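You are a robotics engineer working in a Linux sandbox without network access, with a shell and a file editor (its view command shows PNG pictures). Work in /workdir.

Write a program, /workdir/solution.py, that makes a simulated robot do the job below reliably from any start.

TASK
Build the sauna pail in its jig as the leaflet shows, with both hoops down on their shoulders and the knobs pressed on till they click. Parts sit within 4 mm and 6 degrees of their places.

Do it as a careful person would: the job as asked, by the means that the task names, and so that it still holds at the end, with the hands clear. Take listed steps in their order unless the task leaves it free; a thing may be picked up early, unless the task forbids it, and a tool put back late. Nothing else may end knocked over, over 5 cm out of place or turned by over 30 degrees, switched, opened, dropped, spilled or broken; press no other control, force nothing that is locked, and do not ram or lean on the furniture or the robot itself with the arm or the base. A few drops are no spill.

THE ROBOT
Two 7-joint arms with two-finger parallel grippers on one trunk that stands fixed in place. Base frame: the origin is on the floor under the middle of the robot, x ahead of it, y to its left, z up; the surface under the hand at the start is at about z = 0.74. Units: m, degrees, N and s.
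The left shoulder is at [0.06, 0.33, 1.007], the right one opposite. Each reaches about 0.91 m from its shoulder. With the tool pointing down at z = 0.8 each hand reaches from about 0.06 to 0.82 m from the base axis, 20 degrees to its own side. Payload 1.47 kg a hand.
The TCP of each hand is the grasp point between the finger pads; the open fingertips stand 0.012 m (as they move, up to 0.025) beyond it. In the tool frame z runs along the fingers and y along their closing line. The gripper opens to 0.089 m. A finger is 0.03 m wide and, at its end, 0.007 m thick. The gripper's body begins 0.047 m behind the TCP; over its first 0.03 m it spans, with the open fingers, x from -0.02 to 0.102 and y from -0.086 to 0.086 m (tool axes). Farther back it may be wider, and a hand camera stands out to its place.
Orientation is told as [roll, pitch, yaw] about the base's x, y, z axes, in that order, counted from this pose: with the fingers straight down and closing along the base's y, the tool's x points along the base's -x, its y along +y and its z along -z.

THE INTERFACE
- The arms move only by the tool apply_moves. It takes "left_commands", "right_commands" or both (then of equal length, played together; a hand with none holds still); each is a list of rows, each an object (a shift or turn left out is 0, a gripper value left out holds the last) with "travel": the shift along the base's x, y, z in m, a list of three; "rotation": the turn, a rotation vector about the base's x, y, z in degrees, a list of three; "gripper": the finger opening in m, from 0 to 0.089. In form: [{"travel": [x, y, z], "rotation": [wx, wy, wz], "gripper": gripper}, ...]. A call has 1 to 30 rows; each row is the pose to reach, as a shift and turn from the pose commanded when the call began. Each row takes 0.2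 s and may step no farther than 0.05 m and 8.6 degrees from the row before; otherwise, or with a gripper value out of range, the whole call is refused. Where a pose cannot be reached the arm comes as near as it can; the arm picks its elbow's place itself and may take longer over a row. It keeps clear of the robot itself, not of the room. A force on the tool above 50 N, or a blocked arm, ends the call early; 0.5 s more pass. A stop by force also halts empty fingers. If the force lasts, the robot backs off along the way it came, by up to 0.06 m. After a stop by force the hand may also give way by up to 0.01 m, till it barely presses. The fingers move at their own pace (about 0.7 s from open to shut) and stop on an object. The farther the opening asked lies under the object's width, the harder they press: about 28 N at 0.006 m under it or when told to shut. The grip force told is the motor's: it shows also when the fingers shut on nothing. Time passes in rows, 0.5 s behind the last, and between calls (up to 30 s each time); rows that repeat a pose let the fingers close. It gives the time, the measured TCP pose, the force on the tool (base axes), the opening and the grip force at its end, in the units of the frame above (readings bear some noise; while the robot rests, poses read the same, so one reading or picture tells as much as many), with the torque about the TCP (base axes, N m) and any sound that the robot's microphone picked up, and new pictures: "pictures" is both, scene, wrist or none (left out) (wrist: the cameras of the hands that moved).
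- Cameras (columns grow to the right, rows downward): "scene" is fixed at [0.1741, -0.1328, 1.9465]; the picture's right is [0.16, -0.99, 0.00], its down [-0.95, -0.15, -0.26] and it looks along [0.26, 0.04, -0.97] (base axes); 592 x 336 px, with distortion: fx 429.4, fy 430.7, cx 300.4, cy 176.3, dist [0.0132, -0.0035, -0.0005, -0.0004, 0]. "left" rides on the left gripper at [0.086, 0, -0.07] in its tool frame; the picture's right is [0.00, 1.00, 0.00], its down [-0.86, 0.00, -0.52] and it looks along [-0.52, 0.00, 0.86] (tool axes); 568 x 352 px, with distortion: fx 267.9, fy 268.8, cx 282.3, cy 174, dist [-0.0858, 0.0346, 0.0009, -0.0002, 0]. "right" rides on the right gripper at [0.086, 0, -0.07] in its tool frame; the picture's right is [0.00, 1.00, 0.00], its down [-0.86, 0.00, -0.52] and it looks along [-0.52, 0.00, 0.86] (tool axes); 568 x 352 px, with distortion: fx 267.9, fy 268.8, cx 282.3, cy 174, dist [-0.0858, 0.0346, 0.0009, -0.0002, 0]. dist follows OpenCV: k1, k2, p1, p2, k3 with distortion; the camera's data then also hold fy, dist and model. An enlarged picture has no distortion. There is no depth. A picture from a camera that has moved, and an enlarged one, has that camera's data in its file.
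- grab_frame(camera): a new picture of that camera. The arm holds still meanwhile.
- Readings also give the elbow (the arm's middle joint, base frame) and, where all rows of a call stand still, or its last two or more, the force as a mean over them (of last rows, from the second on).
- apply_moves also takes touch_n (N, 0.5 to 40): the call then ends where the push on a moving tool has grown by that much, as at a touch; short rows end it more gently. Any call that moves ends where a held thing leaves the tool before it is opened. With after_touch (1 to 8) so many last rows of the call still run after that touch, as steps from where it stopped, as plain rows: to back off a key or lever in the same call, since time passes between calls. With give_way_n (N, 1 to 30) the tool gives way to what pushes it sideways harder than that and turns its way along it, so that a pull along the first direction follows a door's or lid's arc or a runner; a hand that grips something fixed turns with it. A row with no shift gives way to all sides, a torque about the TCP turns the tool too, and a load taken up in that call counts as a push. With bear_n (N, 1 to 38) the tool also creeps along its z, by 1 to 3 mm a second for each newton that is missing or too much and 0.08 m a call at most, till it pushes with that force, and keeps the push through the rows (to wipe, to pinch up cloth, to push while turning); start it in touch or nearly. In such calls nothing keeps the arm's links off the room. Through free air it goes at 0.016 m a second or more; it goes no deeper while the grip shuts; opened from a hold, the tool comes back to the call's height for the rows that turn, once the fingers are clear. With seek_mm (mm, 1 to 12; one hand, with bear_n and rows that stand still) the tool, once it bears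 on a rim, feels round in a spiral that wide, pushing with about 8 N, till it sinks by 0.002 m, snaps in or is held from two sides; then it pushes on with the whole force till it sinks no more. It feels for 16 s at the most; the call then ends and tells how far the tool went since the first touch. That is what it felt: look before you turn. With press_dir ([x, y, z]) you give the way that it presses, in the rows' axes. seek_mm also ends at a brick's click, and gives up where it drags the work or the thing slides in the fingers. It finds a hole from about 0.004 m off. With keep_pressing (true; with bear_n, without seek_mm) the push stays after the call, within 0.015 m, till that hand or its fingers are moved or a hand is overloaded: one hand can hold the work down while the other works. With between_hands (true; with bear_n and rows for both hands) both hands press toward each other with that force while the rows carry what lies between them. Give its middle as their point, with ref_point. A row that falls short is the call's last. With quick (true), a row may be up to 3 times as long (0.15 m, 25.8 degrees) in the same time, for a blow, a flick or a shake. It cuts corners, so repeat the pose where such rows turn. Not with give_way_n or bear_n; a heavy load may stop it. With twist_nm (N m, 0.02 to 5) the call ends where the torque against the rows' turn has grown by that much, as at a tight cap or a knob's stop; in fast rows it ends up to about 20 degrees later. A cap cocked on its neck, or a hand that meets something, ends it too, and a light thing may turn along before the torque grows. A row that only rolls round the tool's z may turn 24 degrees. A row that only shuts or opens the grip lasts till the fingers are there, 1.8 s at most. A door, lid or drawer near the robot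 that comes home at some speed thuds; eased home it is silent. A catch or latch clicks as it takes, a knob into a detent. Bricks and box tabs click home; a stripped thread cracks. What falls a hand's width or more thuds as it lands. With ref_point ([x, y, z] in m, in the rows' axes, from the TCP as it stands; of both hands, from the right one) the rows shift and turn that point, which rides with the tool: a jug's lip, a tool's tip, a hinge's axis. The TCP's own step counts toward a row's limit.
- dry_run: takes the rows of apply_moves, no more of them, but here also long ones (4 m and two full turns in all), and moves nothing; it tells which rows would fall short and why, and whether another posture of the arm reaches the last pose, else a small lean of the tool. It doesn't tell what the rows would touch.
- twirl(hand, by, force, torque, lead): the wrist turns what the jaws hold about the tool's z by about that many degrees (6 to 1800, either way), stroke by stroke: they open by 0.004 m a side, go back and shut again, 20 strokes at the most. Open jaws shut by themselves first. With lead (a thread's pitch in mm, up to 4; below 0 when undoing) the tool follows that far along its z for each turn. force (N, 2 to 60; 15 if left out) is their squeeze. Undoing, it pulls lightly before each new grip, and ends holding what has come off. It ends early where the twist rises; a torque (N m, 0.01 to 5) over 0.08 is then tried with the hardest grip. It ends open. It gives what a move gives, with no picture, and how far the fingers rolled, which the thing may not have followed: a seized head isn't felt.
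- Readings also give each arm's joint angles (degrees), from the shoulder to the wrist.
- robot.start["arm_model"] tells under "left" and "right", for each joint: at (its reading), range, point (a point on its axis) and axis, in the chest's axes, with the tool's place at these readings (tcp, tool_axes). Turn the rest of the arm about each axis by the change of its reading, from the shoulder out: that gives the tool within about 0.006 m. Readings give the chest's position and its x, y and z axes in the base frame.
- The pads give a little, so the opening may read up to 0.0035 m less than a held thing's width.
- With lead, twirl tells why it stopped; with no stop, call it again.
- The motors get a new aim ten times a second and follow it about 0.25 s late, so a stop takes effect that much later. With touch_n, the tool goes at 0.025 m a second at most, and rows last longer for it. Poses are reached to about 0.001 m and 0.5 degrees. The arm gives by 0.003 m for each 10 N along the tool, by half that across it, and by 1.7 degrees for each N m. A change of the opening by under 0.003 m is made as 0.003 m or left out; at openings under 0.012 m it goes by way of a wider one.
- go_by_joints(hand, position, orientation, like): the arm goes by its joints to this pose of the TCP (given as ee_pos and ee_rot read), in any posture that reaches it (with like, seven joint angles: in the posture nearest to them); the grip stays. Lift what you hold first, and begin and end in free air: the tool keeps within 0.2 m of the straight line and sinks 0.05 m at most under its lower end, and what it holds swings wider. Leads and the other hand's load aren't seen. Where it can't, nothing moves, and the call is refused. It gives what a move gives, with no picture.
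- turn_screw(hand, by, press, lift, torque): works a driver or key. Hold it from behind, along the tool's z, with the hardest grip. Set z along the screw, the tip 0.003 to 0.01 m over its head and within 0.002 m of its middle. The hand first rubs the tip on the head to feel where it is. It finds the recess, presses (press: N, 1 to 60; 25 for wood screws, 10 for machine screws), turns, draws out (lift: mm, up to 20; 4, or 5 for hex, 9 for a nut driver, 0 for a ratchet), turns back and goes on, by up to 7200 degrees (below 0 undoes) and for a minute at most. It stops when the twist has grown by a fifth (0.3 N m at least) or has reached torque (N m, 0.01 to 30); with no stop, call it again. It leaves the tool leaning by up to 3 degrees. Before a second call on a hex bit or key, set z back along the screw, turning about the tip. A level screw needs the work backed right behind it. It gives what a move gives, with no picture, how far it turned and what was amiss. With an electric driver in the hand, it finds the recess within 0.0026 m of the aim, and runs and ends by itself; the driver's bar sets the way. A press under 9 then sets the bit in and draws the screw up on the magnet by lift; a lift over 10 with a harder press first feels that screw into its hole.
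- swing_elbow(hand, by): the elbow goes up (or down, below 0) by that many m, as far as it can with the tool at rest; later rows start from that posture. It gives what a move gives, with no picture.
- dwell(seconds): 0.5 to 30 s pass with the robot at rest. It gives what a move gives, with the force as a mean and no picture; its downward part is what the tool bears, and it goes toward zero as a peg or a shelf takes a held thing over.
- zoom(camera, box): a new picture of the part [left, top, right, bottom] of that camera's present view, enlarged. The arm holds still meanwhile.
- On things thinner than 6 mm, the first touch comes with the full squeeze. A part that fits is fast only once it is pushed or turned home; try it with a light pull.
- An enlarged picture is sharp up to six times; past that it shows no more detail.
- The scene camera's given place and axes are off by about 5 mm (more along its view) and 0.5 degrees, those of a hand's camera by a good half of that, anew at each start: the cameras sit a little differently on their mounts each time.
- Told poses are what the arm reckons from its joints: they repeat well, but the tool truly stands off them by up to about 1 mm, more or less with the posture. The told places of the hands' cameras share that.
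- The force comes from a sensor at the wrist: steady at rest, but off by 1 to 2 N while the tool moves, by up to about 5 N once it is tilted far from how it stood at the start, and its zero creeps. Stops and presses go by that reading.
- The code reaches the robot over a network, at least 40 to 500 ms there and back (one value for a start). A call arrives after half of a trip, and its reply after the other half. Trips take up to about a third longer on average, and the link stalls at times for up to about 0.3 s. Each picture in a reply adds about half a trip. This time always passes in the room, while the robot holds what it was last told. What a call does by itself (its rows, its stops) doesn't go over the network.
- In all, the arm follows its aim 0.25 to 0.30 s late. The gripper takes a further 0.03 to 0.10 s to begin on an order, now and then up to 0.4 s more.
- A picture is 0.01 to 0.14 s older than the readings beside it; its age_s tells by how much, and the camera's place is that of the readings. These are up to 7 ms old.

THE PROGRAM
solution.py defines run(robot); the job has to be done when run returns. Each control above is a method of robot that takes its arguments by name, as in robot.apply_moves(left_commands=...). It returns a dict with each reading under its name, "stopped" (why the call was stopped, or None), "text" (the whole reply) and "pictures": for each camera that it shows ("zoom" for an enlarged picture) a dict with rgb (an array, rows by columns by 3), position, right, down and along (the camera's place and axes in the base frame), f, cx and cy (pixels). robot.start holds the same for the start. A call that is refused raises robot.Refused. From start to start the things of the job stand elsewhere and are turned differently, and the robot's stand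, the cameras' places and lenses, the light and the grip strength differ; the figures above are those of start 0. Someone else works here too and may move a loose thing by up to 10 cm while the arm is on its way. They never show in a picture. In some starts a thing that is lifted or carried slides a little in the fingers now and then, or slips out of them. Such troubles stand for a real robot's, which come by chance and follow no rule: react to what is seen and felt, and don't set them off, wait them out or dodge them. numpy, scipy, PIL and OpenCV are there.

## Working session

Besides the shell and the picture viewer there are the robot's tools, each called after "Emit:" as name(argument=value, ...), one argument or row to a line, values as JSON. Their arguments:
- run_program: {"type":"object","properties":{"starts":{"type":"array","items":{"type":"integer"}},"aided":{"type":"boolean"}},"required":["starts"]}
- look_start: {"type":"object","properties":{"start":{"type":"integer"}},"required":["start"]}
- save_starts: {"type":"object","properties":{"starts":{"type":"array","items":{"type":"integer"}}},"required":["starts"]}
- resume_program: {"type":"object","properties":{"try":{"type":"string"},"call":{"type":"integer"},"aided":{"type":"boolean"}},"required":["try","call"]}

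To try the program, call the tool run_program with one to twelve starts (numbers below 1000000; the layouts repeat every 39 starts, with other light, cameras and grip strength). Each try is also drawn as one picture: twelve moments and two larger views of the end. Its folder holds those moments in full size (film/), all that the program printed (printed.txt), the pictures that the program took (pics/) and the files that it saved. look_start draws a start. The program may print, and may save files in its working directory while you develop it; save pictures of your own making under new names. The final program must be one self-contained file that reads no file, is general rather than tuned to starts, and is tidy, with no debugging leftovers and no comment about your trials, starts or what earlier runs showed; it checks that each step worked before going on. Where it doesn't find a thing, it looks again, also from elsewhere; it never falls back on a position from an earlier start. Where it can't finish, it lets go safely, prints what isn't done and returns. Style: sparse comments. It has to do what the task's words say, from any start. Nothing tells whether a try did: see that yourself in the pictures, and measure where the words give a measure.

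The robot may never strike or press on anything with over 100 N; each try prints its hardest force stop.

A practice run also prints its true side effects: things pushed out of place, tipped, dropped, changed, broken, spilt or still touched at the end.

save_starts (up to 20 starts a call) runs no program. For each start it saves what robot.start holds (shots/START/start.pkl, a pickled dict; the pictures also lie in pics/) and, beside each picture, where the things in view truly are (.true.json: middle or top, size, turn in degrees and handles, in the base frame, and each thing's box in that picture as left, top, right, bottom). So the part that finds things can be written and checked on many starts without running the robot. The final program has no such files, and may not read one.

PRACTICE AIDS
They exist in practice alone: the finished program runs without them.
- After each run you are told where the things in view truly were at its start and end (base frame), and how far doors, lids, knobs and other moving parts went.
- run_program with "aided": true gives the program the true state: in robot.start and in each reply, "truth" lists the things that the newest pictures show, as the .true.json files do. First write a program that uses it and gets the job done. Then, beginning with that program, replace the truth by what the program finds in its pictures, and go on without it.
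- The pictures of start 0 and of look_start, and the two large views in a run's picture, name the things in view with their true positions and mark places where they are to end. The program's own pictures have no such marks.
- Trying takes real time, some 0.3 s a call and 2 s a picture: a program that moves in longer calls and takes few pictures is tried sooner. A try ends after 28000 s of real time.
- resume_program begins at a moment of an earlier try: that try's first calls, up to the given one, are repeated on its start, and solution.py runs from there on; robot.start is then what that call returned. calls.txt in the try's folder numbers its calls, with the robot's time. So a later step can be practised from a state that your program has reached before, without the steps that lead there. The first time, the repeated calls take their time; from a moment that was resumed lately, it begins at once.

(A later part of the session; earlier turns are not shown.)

```bash
cd /workdir && cat src/h_look.py src/f_rig.py dev.py
```

```text
# ---------------------------------------------------------------- getting about and looking round

# Eye and target of the left camera, from the jig; the right one takes their mirror images.
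SURVEY = (((-0.30, 0.10, 0.38), (-0.05, 0.12)), ((-0.26, 0.45, 0.38), (-0.03, 0.38)), ((-0.08, 0.66, 0.38), (0, 0.36)),
          ((0.18, 0.48, 0.40), (0, 0.33)), ((-0.03, 0.30, 0.44), (0, 0.30)), ((0.19, 0.14, 0.40), (0, 0.14)),
          ((0.02, 0.00, 0.40), (0.12, 0.15)), ((-0.14, -0.06, 0.38), (-0.06, 0.20)))
SIDE = {'left': 1, 'right': -1}


class Looker:
    """Moves the arms through the free air above the table and keeps the scene up to date."""

    def __init__(self, robot):
        self.rig, self.scene = Rig(robot), Scene()
        self.parked, self.views = set(), []
        self.held = self.origin = None

    def rise(self, hand):
        """Takes the hand from wherever it is up to the free air."""
        rig = self.rig
        tool = rig.tool(hand)
        drop = tool[2, 3] - put(tool, self.outline(hand))[:, 2].min()
        if tool[2, 3] - drop < CEILING - 0.01:
            lane = Planner(rig.arm, self.scene).lane(hand, [tool], rig.joints(hand), self.outline(hand))
            rig.move(hand, *(lane[0][1:] if lane else [pose([*tool[:2, 3], CEILING + drop], tool[:3, :3])]))

    def outline(self, hand):
        """The corners of the gripper and of what it holds, in the tool's frame."""
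        corners = gripper(self.rig.opening(hand)).corners
        return np.r_[corners, put(self.held.T, self.held.solid.corners)] if self.held else corners

    def travel(self, hand, T, q, detours=3):
        for other in HANDS:
            if other != hand and other not in self.parked:
                self.park(other)
        self.rise(hand)
        self.swing(hand, T, q, detours)

    def swing(self, hand, T, q, detours=3):
        """By the joints to a pose in the free air, by way of higher ones where the hand would dip."""
        rig, arm = self.rig, self.rig.arm[hand]
        self.parked.discard(hand)
        postures = np.linspace(rig.joints(hand), q, 21)
        path = arm.forward(postures)[0]
        dips = CEILING - (path[:, 2, :3] @ self.outline(hand).T).min(1) - path[:, 2, 3]
        i = 3 + dips[3:-3].argmax()
        if dips[i] <= 0.035 or not detours:
            clock, stopped, i = rig.now['clock'], rig.swing(hand, T, q), 10
            if not stopped:
                return
            if rig.now['clock'] > clock or not detours:
                raise Mishap(stopped)
        lane = Planner(rig.arm, self.scene).lane(hand, [path[i]], postures[i], self.outline(hand))
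        if lane:
            self.swing(hand, lane[0][-1], lane[1], detours - 1)
        self.swing(hand, T, q, detours - 1 if lane else 0)

    def park(self, hand):
        T = pose([0.25, 0.6 * SIDE[hand], 1.15], rz(-40 * SIDE[hand]) @ DOWN)
        self.rise(hand)
        self.swing(hand, T, self.rig.arm[hand].postures(T)[0][0])
        self.parked.add(hand)

    def look(self, hand, eye, target):
        """Brings the hand's camera near the eye point, aimed at the target; tells whether it got there."""
        arm = self.rig.arm[hand]
        inward = unit((arm.point[0] - eye) * [1, 1, 0])
        ways = itertools.product((0, 0.04, 0.08, 0.12, 0.16, -0.04, -0.08, -0.12), (0, 20, -20, 45, -45, 80, -80, 120, -120, 180))
        tools = np.array([aimed(eye + pull * inward, target, roll)
                          for pull, roll in sorted(ways, key=lambda way: 1500 * abs(way[0]) + abs(way[1]))])
        for T, q, ok in zip(tools, *arm.postures(tools)):
            corners = put(T, gripper(0.089).corners)
            apart = np.linalg.norm((corners - arm.point[0])[:, :2], axis=1).min()
            if ok and arm.slack(q) > 10 and corners[:, 2].min() > CEILING - 0.009 and apart > 0.14:
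                try:
                    self.travel(hand, T, q)
                except Mishap:
                    continue
                self.rig.rest()
                return True
        return False

    def find_jig(self):
        views = []
        for hand, eye, target in (('left', (0.33, 0, 1.25), (0.5, -0.07)), ('left', (0.5, 0.12, 1.22), (0.5, -0.07)),
                                  ('left', (0.4, 0.3, 1.25), (0.5, 0.25)), ('right', (0.4, -0.3, 1.25), (0.5, -0.3)),
                                  ('right', (0.55, -0.1, 1.2), (0.65, 0))):
            if self.look(hand, np.array(eye), (*target, TABLE)):
                views.append(self.rig.picture(hand))
            if len(views) > 1 and self.scene.find_jig(views):
                return
        raise Mishap('the jig was not found')

    def survey(self, turned, more=False):
        """Pictures from all round, afresh or in addition to the last ones. The first also set the cameras right."""
        rig, scene = self.rig, self.scene
        first, centre = scene.outline is None, scene.jig[:3, 3]
        ring = centre + np.r_[circle(105, 0), circle(105, 32)] * MM
        self.views, close = self.views if more else [], []
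        for hand in sorted(HANDS, key=lambda hand: hand in self.parked):
            mirror = np.array([1, SIDE[hand], 1])
            if rig.opening(hand) < 0.08:
                self.rise(hand)
                rig.grip(hand, 0.089)
            for k, (eye, target) in enumerate(SURVEY):
                target = np.array([*target, 0])
                if self.look(hand, centre + mirror * (target + rz(turned) @ (eye - target)), centre + mirror * target):
                    self.views.append(rig.picture(hand))
                    if first and k in (0, 5):
                        close.append(rig.picture(hand, ring))
            for angle in (-130, -40, 50, 140) if first else ():
                if self.look(hand, centre + mirror * (rz(angle) @ [0.13, 0, 0.365]), centre + 0.03 * UP):
                    close.append(rig.picture(hand, ring))
        scene.loose, cameras = [], list(rig.cameras.values())
        del scene.fixtures[3:]
        if first:
            scene.fit_jig(close, (6, 4, 3), cameras, 0)
            scene.find_table(self.views)
        scene.find_racks(self.views)
        if first:
            scene.find_heading(close)
            scene.fit_jig(close + self.views, (3, 2, 1.5), cameras)
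            for rack in scene.fixtures[3:]:
                refine([rack], scene.stage(self.views), (3, 3, 0, 0, 0, 2), (2, 1.5))
            scene.fit_jig(close + self.views, (1.5, 1), cameras)
        scene.find_leaflet(self.views)
        scene.measure_built(self.views, register=False)
        scene.find_parts(self.views)

    def glance(self, hand):
        """A wide picture; a mishap if it shows that things have moved."""
        self.rig.rest()
        view = self.rig.picture(hand)
        change = self.scene.changed(view)
        if change:
            raise Mishap(change)
        return view


# ---------------------------------------------------------------- robot

class Rig:
    """The robot's controls, in terms of 4x4 tool poses."""

    def __init__(self, robot):
        self.robot, self.now, self.clicks = robot, robot.start, 0
        self.arm = {hand: Arm(robot.start, hand) for hand in HANDS}
        self.cameras = {name: Camera(name) for name in HANDS}

    def tool(self, hand):
        R = Rotation.from_euler('xyz', self.now[hand + '_ee_rot'], degrees=True).as_matrix()
        return pose(self.now[hand + '_ee_pos'], R @ DOWN)

    def joints(self, hand):
        return np.array(self.now[hand + '_joint angles'])

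    def opening(self, hand):
        return self.now[hand + '_grip_width']

    def force(self, hand):
        return np.array(self.now.get(hand + '_mean force') or self.now[hand + '_ft_force'])

    def call(self, control, **arguments):
        reply = control(**arguments)
        self.clicks += any(sound in str(reply.get('heard')) for sound in ('snap', 'click'))
        return reply

    def act(self, control, **arguments):
        """Tells why the call was stopped or refused, if it was."""
        try:
            self.now = self.call(control, **arguments)
        except self.robot.Refused as refusal:
            return str(refusal)
        return self.now['stopped']

    def rest(self):
        self.act(self.robot.dwell, seconds=0.5)

    def play(self, hand, poses, grip=None, **options):
        """One call of rows through these poses; tells why it stopped early, if it did."""
        start = self.tool(hand)
        rows = [{'travel': (T[:3, 3] - start[:3, 3]).tolist(), 'rotation': rotvec(T[:3, :3] @ start[:3, :3].T).tolist()}
                for T in poses]
        if grip is not None:
            rows[0]['gripper'] = float(np.clip(grip, 0, 0.089))
        return self.act(self.robot.apply_moves, **{hand + '_commands': rows}, **options)

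    def move(self, hand, *corners, step=0.03, **options):
        """Straight from corner to corner, with a pause at each so that none is cut."""
        poses, last = [], self.tool(hand)
        for T in corners:
            if gap(last, T)[0] > 0.002 or T is corners[-1]:
                poses += polyline([last, T], step, 7.0)[1:] + [T] * (T is not corners[-1] and step > 0.01)
                last = T
        for first in range(0, len(poses), 30):
            stopped = self.play(hand, poses[first:first + 30], **options)
            if stopped:
                return stopped

    def go(self, hand, *corners, **options):
        stopped = self.move(hand, *corners, **options)
        if stopped or gap(self.tool(hand), corners[-1])[0] > 0.006:
            raise Mishap(stopped or 'the arm fell short')

    def arrive(self, hand, T, **options):
        """Goes to a pose and corrects what is left over."""
        self.go(hand, T, T.copy(), **options)
        distance, angle = gap(self.tool(hand), T)
        if distance > 0.5 * MM or angle > 0.35:
            self.go(hand, T, T.copy())

    def press(self, hand, T, force):
        """Pushes down toward T till it clicks or bears this force, and eases off. Tells whether it clicked.

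        The arm gives sideways under load, so each small step also steers back to the plumb line.
        """
        clicks, idle = self.clicks, self.force(hand)[2]

        def step(rise):
            return self.play(hand, [pose([*T[:2, 3], self.tool(hand)[2, 3] + rise], T[:3, :3])] * 2)

        self.move(hand, T, step=0.001, touch_n=4)
        for _ in range(30):
            print('   ', ((self.tool(hand) - T)[:3, 3] / MM).round(1), self.force(hand), self.opening(hand), self.now.get('heard'))  # DEV
            if self.clicks > clicks or self.force(hand)[2] - idle > force or self.tool(hand)[2, 3] < T[2, 3] or step(-0.0025):
                break
        for _ in range(15):
            if self.force(hand)[2] - idle > 2.5:
                step(0.006)
        return self.clicks > clicks

    def grip(self, hand, opening):
        self.play(hand, [self.tool(hand)], grip=opening)

    def swing(self, hand, T, q):
        angles = Rotation.from_matrix(T[:3, :3] @ DOWN).as_euler('xyz', degrees=True)
        return self.act(self.robot.go_by_joints, hand=hand, position=T[:3, 3].tolist(), orientation=angles.tolist(),
                        like=np.asarray(q).tolist())

    def view(self, name, picture):
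        return View(picture, self.cameras[name], self.tool(name), self.opening(name))

    def picture(self, name, points=None, most=6.0):
        """A new view; with points, enlarged to what they span."""
        camera = self.cameras[name]
        if points is not None:
            uv = camera.raw_pixels(self.tool(name), points)
            low, high = np.maximum(uv.min(0) - 8, 0), np.minimum(uv.max(0) + 8, camera.size)
            half = camera.size / 2 * max(((high - low) / camera.size).max(), 1 / most)
            if half[0] < 0.42 * camera.size[0]:
                middle = np.clip((low + high) / 2, half, camera.size - half)
                box = np.r_[middle - half, middle + half].round().astype(int).tolist()
                return self.view(name, self.call(self.robot.zoom, camera=name, box=box)['pictures']['zoom'])
        return self.view(name, self.call(self.robot.grab_frame, camera=name)['pictures'][name])


def polyline(corners, step, degrees):
    poses = [corners[0]]
    for A, B in zip(corners, corners[1:]):
        distance, angle = gap(A, B)
        n = int(np.ceil(max(distance / step, angle / degrees, 1e-6)))
        poses += [blend(A, B, (i + 1) / n) for i in range(n)]
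    return poses


def aimed(eye, target, roll):
    """The tool pose that puts its camera at the eye, looking at the target."""
    along = unit(np.asarray(target) - eye)
    right = unit(np.cross(UP, along + [1e-4, 0, 0]))
    right = unit(right - along * (right @ along))
    return pose(eye, np.array([right, np.cross(along, right), along]).T @ rz(roll)) @ inv(MOUNT)


import pickle,traceback,time
np.set_printoptions(suppress=True,legacy='1.25')
def _draw(view,k=1.5):
    im=cv2.resize(view.rgb,None,fx=k,fy=k,interpolation=cv2.INTER_CUBIC)
    for t in view.staged:
        i,o=visible_edges(t,view,500)
        if len(i)==0: continue
        uv=(view.project(put(t.T,t.solid.edge[i]))+0.5)*k-0.5
        for p,q in zip(uv,o): cv2.circle(im,(int(p[0]*16),int(p[1]*16)),13,(0,255,0) if q else (0,120,255),-1,cv2.LINE_AA,4)
    return im
_N=[0];_LOG=[];_CALLS=[0]
def _note(self,tag,view):
    _N[0]+=1;cv2.imwrite(f'n{_N[0]:03d}_{tag}.jpg',_draw(view)[...,::-1])
Looker.note=_note
def _state(b):
    S=b.scene;f=lambda ts:[(t.kind,t.T,t.quality,t.cover) for t in ts]
    return dict(fixtures=f(S.fixtures),built=f(S.built),loose=f(S.loose),outline=S.outline,seated=[t.seated for t in S.built],parked=set(b.parked),held=b.held and f([b.held]),
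                cams={h:dict(c.__dict__,mounts=list(c.mounts[:40]),swatches=list(c.swatches)) for h,c in b.rig.cameras.items()})
class _Spy:
    def __init__(s,r): s.r=r;s.start=r.start;s.Refused=r.Refused;s.n=0;s.texts=[];s.truth=None
    def __getattr__(s,k):
        def f(**a):
            s.n+=1;o=getattr(s.r,k)(**a);s.texts.append((s.n,k,{x:y for x,y in a.items()},o['text']));s.truth=o.get('truth') or s.truth;return o
        return f
RESUME=None;FAULT={}
def _fault(self,hand):
    k=self.held.kind;v=FAULT.get(k)
    if v and v.pop(0):
        self.rig.grip(hand,self.rig.opening(hand)+0.012);raise Mishap('injected drop of '+k)
Looker.fault=_fault
_KIND={'short pale stave':'short','tall brown stave':'tall','wide copper hoop':'wide','narrow copper hoop':'narrow','pail handle bar':'bar','handle knob':'knob'}
def _restore(b,st):
    def f(ts):
        out=[]
        for k,T,q,c in ts: t=Thing(k,T);t.quality,t.cover=q,c;out.append(t)
        return out
    S=b.scene;S.fixtures,S.built,S.loose,S.outline=f(st['fixtures']),f(st['built']),f(st['loose']),st['outline']
    for t,x in zip(S.built,st.get('seated',[True]*19)): t.seated=x
    b.parked=set(st['parked']);b.held=f(st['held'])[0] if st['held'] else None
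    for h,c in b.rig.cameras.items(): c.__dict__.update(st['cams'][h])
    b.__dict__.update(st.get('extra',{}))
def run(robot):
    spy=_Spy(robot)
    if RESUME:
        D=pickle.load(open(f'/workdir/runs/{RESUME[0]}/marks.pkl','rb'));spy.start={**D['start'],**robot.start};spy.n=RESUME[1]
    b=Builder(spy);rig=b.rig;ov=rig.view;marks={}
    if RESUME: _restore(b,D['marks'][RESUME[1]])
    def view(name,picture):
        _LOG.append(dict(cam=name,truth=spy.truth,pic={**picture,'rgb':cv2.imencode('.jpg',picture['rgb'],[cv2.IMWRITE_JPEG_QUALITY,95,cv2.IMWRITE_JPEG_SAMPLING_FACTOR,cv2.IMWRITE_JPEG_SAMPLING_FACTOR_444])[1]},n=spy.n,st={k:v for k,v in rig.now.items() if k not in('pictures','truth','text')},tag='',state=_state(b) if b.scene.outline is not None else None))
        return ov(name,picture)
    def mark(what=''):
        marks[spy.n]=_state(b);print(f'@{spy.n}',what,end=' ')
    rig.view=view;b.mark=mark
    import io,sys
    out=io.StringIO()
    try:
        with contextlib.redirect_stdout(out): MAIN(b)
    except Exception:
        print(traceback.format_exc()[-500:]);print(spy.texts[-1][3][:500])
    if spy.truth: spy.grab_frame(camera='scene');_LOG.append(dict(cam='scene',truth=spy.truth))
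    open('dev.txt','w').write(out.getvalue())
    import re
    ls=[re.sub(r'^.*?Looking again: ','',l)[:45] for l in out.getvalue().splitlines() if 'Looking again' in l]
    print([(l,len(list(g))) for l,g in itertools.groupby(ls)][:8]);print(out.getvalue().splitlines()[-1][-150:])
    import resource;print('clock',rig.now['clock'],'cpu',round(time.process_time()),'MB',resource.getrusage(0).ru_maxrss//1024)
    [pickle.dump(_LOG[i:i+250],open(f'log{i//250}.pkl','wb')) for i in range(0,len(_LOG),250)];pickle.dump(dict(start={k:v for k,v in spy.start.items() if k!='pictures'},marks=marks,texts=spy.texts),open('marks.pkl','wb'))
def MAIN(b):
    try: b.build()
    finally: b.finish()
```

```bash
cd /workdir && cat src/e_scene.py
```

```text
# ---------------------------------------------------------------- finding things

KIT = {'short': 12, 'tall': 2, 'wide': 1, 'narrow': 1, 'bar': 1, 'knob': 2}
STAVES, HOOPS = ('short', 'tall'), ('wide', 'narrow')
FREE = (5, 5, 5, 6, 6, 6)
VOXEL = 0.004
HALF_TURNS = (np.eye(3), rz(180), rx(180), ry(180))


def top_view(views, points, colour):
    """The mean odds of a colour at these points, over the views that have them in sight."""
    total, count = np.zeros(points.shape[:-1]).ravel(), 0.05
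    for view in views:
        v, u, _, seen = view.pixels(points.reshape(-1, 3))
        total, count = total + view.odds[colour][v, u] / 255 * seen, count + seen
    return (total / count).reshape(points.shape[:-1]).astype(np.float32)


def nearest_views(thing, views, count):
    points = thing.skin()[::20]
    worth = [view.shows(thing, points).mean() * np.sqrt(view.f[0]) / np.linalg.norm(view.T[:3, 3] - thing.middle)
             for view in views]
    return [views[i] for i in np.argsort(worth)[::-1][:count] if worth[i] > 0]


def flipped(thing, R):
    middle = thing.solid.middle
    return Thing(thing.kind, thing.T @ pose(middle - R @ middle, R))


def frame_about(axis):
    """A rotation whose z is this axis and whose x points as far up as it can."""
    y = unit(np.cross(axis, UP) + [1e-6, 0, 0])
    return np.array([np.cross(y, axis), y, axis]).T


def tilt(T):
    return np.degrees(np.arccos(np.clip(T[2, 2], -1, 1)))


def levelled(T):
    return pose(T[:3, 3], rz(heading(T[:2, 0] + [T[1, 1], -T[0, 1]])))


def fits(thing, place, within=3.0):
    """Whether a part sits in a place of the pail, to so many mm; a hoop's whole rim has to be down."""
    T, middle = inv(place) @ thing.T, thing.solid.middle
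    off = np.linalg.norm(put(T, middle) - middle) / MM
    if thing.kind in HOOPS:
        return off < within and T[2, 3] / MM + HOOP_RADIUS[thing.kind] * np.radians(tilt(T)) < within + 0.5
    yaw = 0 if thing.kind == 'knob' else wrap(heading(T[:, 0]), 180 if thing.kind == 'bar' else 360)
    return off < within and max(tilt(T), abs(yaw)) < 1.5 * within


def best_fit(kind, starts, views, leeway, favour=0.02):
    """The best of the fits from these poses, with some favour for the first."""
    guesses = [Thing(kind, T) for T in starts]
    for guess in guesses:
        guess.quality = refine([guess], views, leeway, (3, 2, 1), guess.T)
    return max(guesses, key=lambda guess: guess.quality + favour * (guess is guesses[0]))


class Scene:
    """Where the jig, the racks, the leaflet, the table and the parts are."""

    def __init__(self):
        self.outline = None
        self.fixtures, self.built, self.loose = [], [], []
        self.blocked, self.noticed = [], []
        self.random = np.random.default_rng(1)

    @property
    def things(self):
        return self.fixtures + self.built + self.loose

    @property
    def jig(self):
        return self.fixtures[0].T

    @property
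    def table(self):
        return self.jig[2, 3]

    def slot(self, k):
        return self.jig @ pose(R=rz(90 + k * PITCH)) @ pose(np.array([APOTHEM, 0, GROOVE_FLOOR]) * MM)

    def slot_of(self, stave):
        return self.slot(round((heading(put(inv(self.jig), stave.T[:3, 3])) - 90) / PITCH))

    def variant(self, loose, built=None):
        """The scene as it would be with other parts."""
        scene = copy.copy(self)
        scene.loose, scene.built = loose, built or self.built
        return scene

    def stage(self, views):
        return [view.stage(self.things) for view in views]

    def find_jig(self, views):
        """A pale disc in a brown ring."""
        points = grid((0.1, 0.95), (-0.6, 0.6), TABLE + 0.029, 0.004)
        r = np.hypot(*np.mgrid[-25:26, -25:26]) * 4
        disc, ring = (np.float32(mask / mask.sum()) for mask in (r < 64, (r > 73) & (r < 98)))
        score = np.minimum(cv2.filter2D(top_view(views, points, PALE), -1, disc),
                           cv2.filter2D(top_view(views, points, BROWN), -1, ring))
        if score.max() < 0.45:
            return False
        self.fixtures = [Thing(kind, pose([*points.reshape(-1, 3)[score.argmax(), :2], TABLE])) for kind in JIG]
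        self.fit_jig(views, (12, 8, 5), (), 0)
        return True

    def fit_jig(self, views, reaches, cameras, yaw=3):
        fitted = [thing for thing in self.fixtures if thing.kind in ('base', 'rim', 'rack')]
        quality = refine(fitted, self.stage(views), (10, 10, 0, 0, 0, yaw), reaches, self.jig, cameras, 100)
        self.fixtures[2].T = self.jig
        return quality

    def find_racks(self, views):
        """Long brown blocks near the jig, with felt around them."""
        step, (x, y) = 0.004, self.jig[:2, 3]
        points = grid((x - 0.36, x + 0.36), (y - 0.5, y + 0.5), self.table + 0.02, step)
        brown = (top_view(views, points, BROWN) - top_view(views, points, FELT))
        brown *= np.linalg.norm(points[..., :2] - (x, y), axis=-1) > 0.108
        cells = np.stack(np.mgrid[-48:49, -48:49], -1) * step
        yaws, scores = np.arange(-90, 90, 2.0), []
        for yaw in yaws:
            out = (np.abs(cells @ rz(yaw)[:2, :2]) - SOLIDS['rack'].corners.max(0)[:2]).max(-1)
            block, border = (mask / mask.sum() for mask in (out < 0, (out > 0.004) & (out < 0.025)))
            scores.append(cv2.filter2D(brown, -1, np.float32(block - 0.7 * border), borderType=0))
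        scores = np.array(scores)
        scores *= np.minimum(1, self.inset(points) / 0.03).clip(0)
        for _ in range(2):
            k, i, j = np.unravel_index(scores.argmax(), scores.shape)
            T = pose([*points[i, j, :2], self.table], rz(yaws[k]))
            if scores[k, i, j] > 0.45:
                racks = [Thing('rack', T @ pose([slide, 0, 0])) for slide in (0, -0.008, 0.008)]
                fits = [refine([rack], self.stage(views), (6, 6, 0, 0, 0, 3), (6, 3, 2)) for rack in racks]
                self.fixtures.append(racks[np.argmax(fits)])
            scores[:, (np.abs(put(inv(T), points)[..., :2]) < (0.3, 0.06)).all(-1)] = 0

    def find_heading(self, views):
        """The base's corners give the jig's heading up to a stave's width; the racks along it tell which one holds."""
        base = self.fixtures[0]
        rough = [heading(thing.T[:, 0]) for thing in self.fixtures if thing.kind == 'rack'] or [0.0]
        turned = [Thing('base', pose(base.T[:3, 3], rz(np.mean(rough) + yaw))) for yaw in np.arange(-12, 13, 4.0)]
        fits = [refine([thing], self.stage(views), (0.5, 0.5, 0, 0, 0, 3), (2, 1.5), thing.T) for thing in turned]
        yaw = np.mean(rough) + wrap(heading(turned[np.argmax(fits)].T[:, 0]) - np.mean(rough), PITCH)
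        self.fixtures[:3] = [Thing(kind, pose(base.T[:3, 3], rz(yaw))) for kind in JIG]

    def find_table(self, views):
        points = grid((0.0, 1.3), (-1.2, 1.2), self.table, 0.008)
        felt = ndimage.binary_opening(top_view(views, points, FELT) > 0.62, iterations=2)
        labels, _ = ndimage.label(felt)
        abreast = np.abs(put(inv(self.jig), points)[..., 0]) < 0.1
        sizes = np.bincount(labels[abreast & felt])
        spots = put(inv(self.jig), points[np.isin(labels, np.flatnonzero(sizes > 0.1 * sizes.max()))])
        low, high = np.percentile(spots[:, :2], [0.3, 99.7], axis=0)
        self.outline = low, high

    def inset(self, points):
        """How far inside the table's edge these points are."""
        spots = put(inv(self.jig), points)[..., :2]
        return np.minimum(spots - self.outline[0], self.outline[1] - spots).min(-1)

    def find_leaflet(self, views):
        """A leaning sheet beyond the jig: white, or brownish in shade."""
        s, t = (a.ravel() for a in np.meshgrid(np.arange(-0.17, 0.6, 0.06), np.arange(-0.27, 0.28, 0.02)))
        points = s[:, None] * SOLIDS['leaflet'].corners[4] * [1, 0, 1] + t[:, None] * [0, 1, 0]
        points[:, 2] = np.maximum(points[:, 2], 0)
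        sign = np.where((s > 0) & (np.abs(t) < 0.214), 1.0, -1.5)
        best = self.jig @ pose([0.26, 0, 0])
        for dx, dy, yaw in ((0.02, 0.04, 0), (0.005, 0.01, 4), (0.002, 0.003, 1)):
            poses = [best @ pose([i * dx, j * dy, 0], rz(k * yaw))
                     for i, j, k in itertools.product(range(-5, 6), range(-5, 6), range(-2, 3) if yaw else [0])]
            spots = np.array([put(T, points) for T in poses])
            best = poses[((top_view(views, spots, PAPER) + top_view(views, spots, BROWN)) @ sign).argmax()]
        self.fixtures.append(Thing('leaflet', best))

    def evidence(self, view):
        """Per pixel, how much better a pale, red or dark thing would account for it than the staged things do."""
        expected = np.array([thing.solid.colour for thing in view.staged] + [FELT], np.uint8)[view.label]
        expected[(view.label < 0) & (self.inset(self.ground(view)) < 0)] = PAPER
        odds = view.odds * np.float32(1 / 255)
        fitting = [odds[FELT], odds[PALE], odds[BROWN] + 0.3 * odds[DARK], odds[RED], odds[DARK] + odds[RED],
                   odds[PAPER] + odds[FELT] + 0.5 * (odds[PALE] + odds[RED] + odds[DARK])]
        fit = np.max([cv2.dilate(np.uint8(expected == c), None) * fitting[c] for c in range(6)], 0)
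        fit = np.maximum(fit, odds[FELT])
        gains = [np.log((mine + 0.05) / (fit + 0.05))
                 for mine in (odds[PALE], cv2.dilate(odds[RED], None), odds[DARK] + 0.3 * odds[RED])]
        return {colour: np.minimum(gain, 2 * gain) for colour, gain in zip((PALE, RED, DARK), gains)}

    def changed(self, view):
        """What in this view isn't as it was thought to be, if anything."""
        view.stage(self.things)
        for thing in self.loose:
            felt = view.felt[view.area(thing)]
            if len(felt) > (200 if thing.kind in HOOPS else 40) and felt.mean() > 0.6:
                return f'a {NAMES[thing.kind]} is gone'
        ground = self.ground(view)
        bare = (view.label < 0) & ~view.blind & (view.rgb[..., 2] < 235) & (self.inset(ground) > 0.02)
        bare = cv2.erode(np.uint8(bare), None, iterations=4) & (put(inv(self.fixtures[-1].T), ground)[..., 0] < -0.03)
        strange = cv2.erode(bare & np.uint8(view.odds[PALE] // 2 + view.odds[RED] // 2 > 100), None)
        spots = ground[strange > 0]
        if self.noticed:
            spots = spots[cKDTree(self.noticed).query(spots)[0] > 0.02]
        if len(spots) > 150:
            self.noticed += list(spots[::10])
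            return 'something has turned up'

    def ground(self, view):
        """Where each pixel's ray meets the table's plane."""
        x, y = view.rays((0, 0), view.size)
        ray = np.stack(np.broadcast_arrays(x, y, np.float32(1)), -1) @ view.T[:3, :3].T.astype(np.float32)
        return view.T[:3, 3] + ray * ((self.table - view.T[2, 3]) / np.minimum(ray[..., 2:], -1e-3))

    def volumes(self, views):
        """The mean evidence for each colour in a grid of voxels over the table."""
        origin, shape = self.jig[:3, 3] + [-0.34, -0.66, VOXEL / 2], (175, 330, 52)
        total, count = np.zeros((shape[2], *shape[:2], 3), np.float32), np.full((shape[2], *shape[:2]), 1.5, np.float32)
        i, j = np.indices(shape[:2], np.float32)
        for view in self.stage(views):
            limit = np.where(view.blind, 0, np.minimum(view.depth, 9)).astype(np.float32)
            view.gains = self.evidence(view)
            layers = cv2.merge([*view.gains.values(), limit])
            K = np.array([[view.f[0], 0, view.c[0]], [0, view.f[1], view.c[1]], [0, 0, 1]])
            P = K @ inv(view.T)[:3]
            for k in range(shape[2]):
                H = np.c_[P[:, 1] * VOXEL, P[:, 0] * VOXEL, P @ [*origin + UP * k * VOXEL, 1]]
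                layer = cv2.warpPerspective(layers, H, shape[1::-1], flags=cv2.WARP_INVERSE_MAP | cv2.INTER_NEAREST)
                depth = np.float32(H[2, 0]) * j + np.float32(H[2, 1]) * i + np.float32(H[2, 2])
                seen = (depth > 0.05) & (depth < layer[..., 3])
                total[k] += layer[..., :3] * seen[..., None]
                count[k] += seen
        return {colour: Volume(origin, (total[..., n] / count).transpose(1, 2, 0))
                for n, colour in enumerate((PALE, RED, DARK))}

    def missing(self):
        kinds = [thing.kind for thing in self.built + self.loose]
        return [kind for kind, count in KIT.items() for _ in range(count - kinds.count(kind))]

    def find_parts(self, views):
        """Adds the parts that these views show and that aren't known yet, then reconsiders the doubtful ones."""
        known, tried = list(self.loose), []
        for _ in range(3):
            before = len(self.loose)
            for colour, volume in self.volumes(views).items():
                failures = 0
                while failures < 2 + 3 * any(SOLIDS[kind].colour == colour for kind in self.missing()):
                    seed = volume.seed()
                    if seed is None:
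                        break
                    if any(colour == c and np.linalg.norm(seed - p) < 0.01 for c, p in tried):
                        continue
                    thing = self.part_at(seed, [k for k in KIT if SOLIDS[k].colour == colour], volume, views)
                    if thing:
                        volume.clear(thing)
                        self.loose.append(thing)
                        self.stage(views)
                    else:
                        failures += 1
                        tried.append((colour, seed))
            for thing in self.loose[before:]:
                if tilt(thing.T) > 1 or thing.quality < 0.3:
                    self.reconsider(thing, views)
            if len(self.loose) == before:
                break
        for kind, count in KIT.items():
            rivals = sorted((t for t in self.loose if t.kind == kind), key=lambda t: -(t in known) - t.quality * t.cover)
            for thing in rivals[count - sum(t.kind == kind for t in self.built):]:
                print('surplus', thing.kind, thing.middle.round(3), round(tilt(thing.T)), thing.quality, thing.cover)  # DEV
                self.loose.remove(thing)

    def from_jig(self, thing):
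        return np.linalg.norm((thing.skin() - self.jig[:3, 3])[:, :2], axis=1).min()

    def encircles(self, hoop):
        return np.linalg.norm((hoop.middle - self.jig[:3, 3])[:2]) < 0.015 and hoop.middle[2] < self.table + 0.135

    def cover(self, thing, views):
        """How well the colours in these views bear a part out."""
        for view in views:
            view.gains = self.evidence(view.stage([other for other in self.things if other is not thing]))
        gain, area = np.sum([view.gain(thing) for view in views] + [(0, 1e-9)], 0)
        return gain / area

    def see_through(self, thing, views):
        """The share of a part's pixels that show the felt instead; pale wood in shade passes for brown."""
        felt = [view.felt[view.area(thing)] for view in self.stage(views)]
        return np.concatenate(felt + [[False]]).mean()

    def recheck(self, thing, views):
        """Fits a loose part afresh to some close views."""
        self.stage(views)
        thing.quality = self.settle(thing, views, (3, 2, 1))
        thing.cover = self.cover(thing, views)

    def follow(self, thing, views):
        """Fits a part that was slid along the table, and may have lagged or turned."""
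        guesses = [Thing(thing.kind, pose(thing.middle + [x, y, 0], rz(yaw)) @ shifted(thing.T, -thing.middle))
                   for x, y, yaw in itertools.product((0, 0.008, -0.008), (0, 0.008, -0.008), (0, 9, -9, 18, -18))]
        for view in views:
            view.stage([other for other in self.things if other is not thing])
        thing.T = max(guesses, key=lambda guess: refine([guess], views, (6, 6, 0.5, 1, 1, 8), (6, 4, 2, 1))).T

    def measure_built(self, views, register=True):
        """Fits each part of the pail to the views, and forgets those that they don't show."""
        for view in self.stage(views) if register else ():
            rim = Thing('rim', self.jig)
            refine([rim], [view.stage([t for t in self.things if t.kind != 'rim'] + [rim])], (1, 1, 0, 0, 0, 0), (2, 1), most=300)
            view.told = self.jig @ inv(rim.T) @ view.told
            view.patches.clear()
        for thing in list(self.built):
            near = nearest_views(thing, self.stage(views), 6)
            for view in near:
                view.stage([other for other in self.things if other is not thing])
            if thing.kind in STAVES:
                leeway, pivot = (0.5, 0.7, 0.7, 1.2, 1.5, 1), self.slot_of(thing) @ pose(0.012 * UP)
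                starts = [pivot @ pose(R=ry(lean)) @ pose(-0.012 * UP) for lean in (0, 1.4, -1.4, -3.5, *np.arange(4, 19, 2))]
                best = best_fit(thing.kind, starts[:3], near, leeway)
                if best.quality < 0.25:
                    best = best_fit(thing.kind, [best.T] + starts[3:], near, (1.5, 1, 1, 2, 2, 2), 0.08)
            else:
                cocked = [pose(0.007 * UP, turn(rz(yaw) @ [5, 0, 0])) for yaw in range(0, 360, 60) if thing.kind in HOOPS]
                best = best_fit(thing.kind, [thing.T] + [thing.T @ T for T in cocked], near, (1.5, 1.5, 4, 3, 3, 1))
            thing.T, thing.quality = best.T, best.quality
            thing.cover = self.cover(thing, near)
            if self.see_through(thing, near) > 0.04 if thing.kind == 'short' else thing.cover < -0.5:
                print('dropping', thing.kind, thing.quality, thing.cover)  # DEV
                self.built.remove(thing)
        self.stage(views)

    def part_at(self, seed, kinds, volume, views):
        """The part that best accounts for the evidence around this point, if any does."""
        found = [(*volume.search(kind, volume.guesses(kind, seed, self.table, self.random), self.random), kind)
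                 for kind in kinds]
        guesses = []
        for score, T, kind in found:
            if score > max(0.2, 0.7 * max(f[0] for f in found)):
                guesses += [Thing(kind, volume.search(kind, flipped(Thing(kind, T), R).T[None], self.random, 0.4)[1])
                            for R in HALF_TURNS[:4 if kind in STAVES else 1]]
                guesses += self.rest_poses(Thing(kind, T))
        thing = guesses and self.best_of(guesses, views)
        if thing:
            core = put(thing.T, thing.solid.core)
            shared = max((other.solid.distance(put(inv(other.T), core)) < 0).mean() for other in self.things)
            if thing.quality > 0.18 and thing.cover > 0.3 and shared < 0.15 and not self.printed(thing):
                return thing

    def printed(self, thing):
        """Whether this is only a picture on the leaflet, or something behind it."""
        spots = [put(inv(other.T), thing.middle) for other in self.fixtures if other.kind == 'leaflet']
        return any(x > 0.566 * z - 0.008 and abs(y) < 0.24 for x, y, z in spots)

    def rest_poses(self, thing):
        """The ways that a part near this pose could stand or lie."""
        axis, middle = thing.T[:3, 0 if thing.kind == 'bar' else 2], thing.middle
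        if thing.kind == 'bar':
            turns = [frame_about(axis) @ ry(-90) @ rx(roll) for roll in (90, 180)]
        elif thing.kind in STAVES and abs(axis[2]) < 0.9:
            turns = [frame_about(way * axis) @ rz(roll) for way in (1, -1) for roll in (0, 180)]
        else:
            upright = [levelled(flipped(thing, R).T)[:3, :3] for R in HALF_TURNS[2 * (axis[2] < 0):][:2]]
            return [Thing(thing.kind, pose([*(middle - R @ thing.solid.middle)[:2], self.table], R))
                    for R in upright[:1 + (thing.kind in STAVES)]]
        return [Thing(thing.kind, pose(middle - R @ thing.solid.middle, R)) for R in turns]

    def reconsider(self, thing, views):
        """Tries the other ways that a part could lie, given all the rest."""
        self.loose.remove(thing)
        near = self.stage(nearest_views(thing, views, 8))
        for view in near:
            view.gains = self.evidence(view)
        best = self.best_of([Thing(thing.kind, thing.T)] + self.rest_poses(thing), near)
        if thing.kind in STAVES and tilt(best.T) > 20:
            slides = [Thing(best.kind, best.T @ pose(slide * UP)) for slide in (0, -0.025, -0.012, 0.012, 0.025)]
            best = self.best_of(slides, near)
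            best = self.best_of([flipped(best, R @ rz(roll)) for R in HALF_TURNS for roll in (0, 90)], near)
            best = self.best_of([Thing(best.kind, best.T @ pose([x, y, 0])) for x, y in
                                 ((0, 0), (0.007, 0), (-0.007, 0), (0, 0.008), (0, -0.008))], near)
        thing.T, thing.quality, thing.cover = best.T, best.quality, best.cover
        self.loose.append(thing)
        self.stage(views)

    def best_of(self, guesses, views, reaches=(6, 4, 2.5, 1.5)):
        near = nearest_views(guesses[0], views, 8)
        worth = []
        for thing in guesses:
            thing.quality = self.settle(thing, near, reaches)
            gain, area = np.sum([view.gain(thing) for view in near] + [(0, 1e-9)], 0)
            sunk = self.table - put(thing.T, thing.solid.corners)[:, 2].min()
            thing.cover = gain / area
            likely = 0.5 if thing.kind not in STAVES and tilt(thing.T) > 1 else 0.7 if sunk > 0.004 else 1
            worth.append(likely * thing.quality * max(gain, 0))
        return guesses[np.argmax(worth)]

    def settle(self, thing, views, reaches):
        """Fits a loose part to the views; one that all but stands on the table is stood on it."""
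        if thing.kind not in STAVES and thing.T[2, 2] < -0.7:
            thing.T = flipped(thing, rx(180)).T
        standing = tilt(thing.T) < 0.5 and abs(thing.T[2, 3] - self.table) < MM
        quality = refine([thing], views, (5, 5, 0.2, 0, 0, 6) if standing else FREE, reaches)
        if tilt(thing.T) < 2.5 and abs(thing.T[2, 3] - self.table) < 0.004:
            middle, thing.T = thing.middle, levelled(thing.T)
            thing.T[:3, 3] += np.r_[(middle - thing.middle)[:2], self.table - thing.T[2, 3]]
            quality = 1.1 * refine([thing], views, (3, 3, 0.2, 0, 0, 5), reaches[-2:])
        return quality


class Volume:
    """Evidence for one colour, voxel by voxel."""

    def __init__(self, origin, values):
        self.origin, self.values = origin, np.ascontiguousarray(np.maximum(values, -1.5))
        self.cells = np.argwhere(self.values > 0.5)
        self.density = ndimage.uniform_filter(np.maximum(self.values, 0), 3)[tuple(self.cells.T)]

    def seed(self):
        """The densest spot that hasn't been handed out yet."""
        if len(self.cells) and self.density.max() > 0.3:
            cell = self.cells[self.density.argmax()]
            self.density[np.abs(self.cells - cell).max(1) < 5] = 0
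            return self.origin + cell * VOXEL

    def clear(self, thing):
        points = put(inv(thing.T), self.origin + self.cells * VOXEL)
        near = np.flatnonzero(np.linalg.norm(points - thing.solid.middle, axis=1) < thing.solid.radius + 0.02)
        distance = thing.solid.distance(points[near])
        self.density[near[distance < 0.008]] = 0
        self.values[tuple(self.cells[near[distance < 0.003]].T)] = -0.5

    def score(self, points, poses):
        cells = (poses[:, :3, :3] @ points.T + (poses[:, :3, 3] - self.origin)[..., None]) / VOXEL
        cells = np.rint(cells).astype(np.int32).transpose(1, 0, 2)
        values = self.values.take(np.ravel_multi_index(cells, self.values.shape, mode='clip'))
        return np.where(cells[2] < 0, -1.5, values).mean(1)

    def guesses(self, kind, seed, table, random, n=3000):
        """Poses through the seed: a third standing on the table, a third lying flat, a third any way."""
        core = SOLIDS[kind].core
        poses = np.tile(np.eye(4), (n, 1, 1))
        angles = np.c_[random.choice([0, 90, 180], n), np.full(n, 90 * (kind in STAVES)), random.uniform(0, 360, n)]
        angles[::3, :2] = 0
        angles[1::3, :2] = random.uniform(0, 360, (n // 3, 2)) if kind not in HOOPS else random.normal(0, 8, (n // 3, 2))
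        poses[:, :3, :3] = Rotation.from_euler('zyz', angles, degrees=True).as_matrix()
        poses[:, :3, 3] = seed - np.einsum('nij,nj->ni', poses[:, :3, :3], core[random.integers(len(core), size=n)])
        poses[::3, 2, 3] = table
        return poses

    def search(self, kind, poses, random, boldness=1.0):
        """The best score and pose that a random search from these poses finds."""
        solid = SOLIDS[kind]
        scores = self.score(solid.core[::3], poses)
        for size in boldness * np.array([1, 0.8, 0.6, 0.45, 0.3, 0.2, 0.15]):
            parents = np.repeat(poses[np.argsort(scores)[-10:]], 40 if len(poses) > 1 else 400, 0)
            steps = np.tile(np.eye(4), (len(parents), 1, 1))
            angles = random.normal(0, size, (len(parents), 3)) * ([8, 8, 25] if kind in STAVES else [8, 6, 8])
            steps[:, :3, :3] = Rotation.from_rotvec(angles, degrees=True).as_matrix()
            steps[:, :3, 3] = random.normal(0, 0.006 * size, (len(parents), 3))
            steps[:, :3, 3] += solid.middle - steps[:, :3, :3] @ solid.middle
            steps[::40] = np.eye(4)
            poses = parents @ steps
            scores = self.score(solid.core, poses)
        return scores.max(), poses[scores.argmax()]
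```

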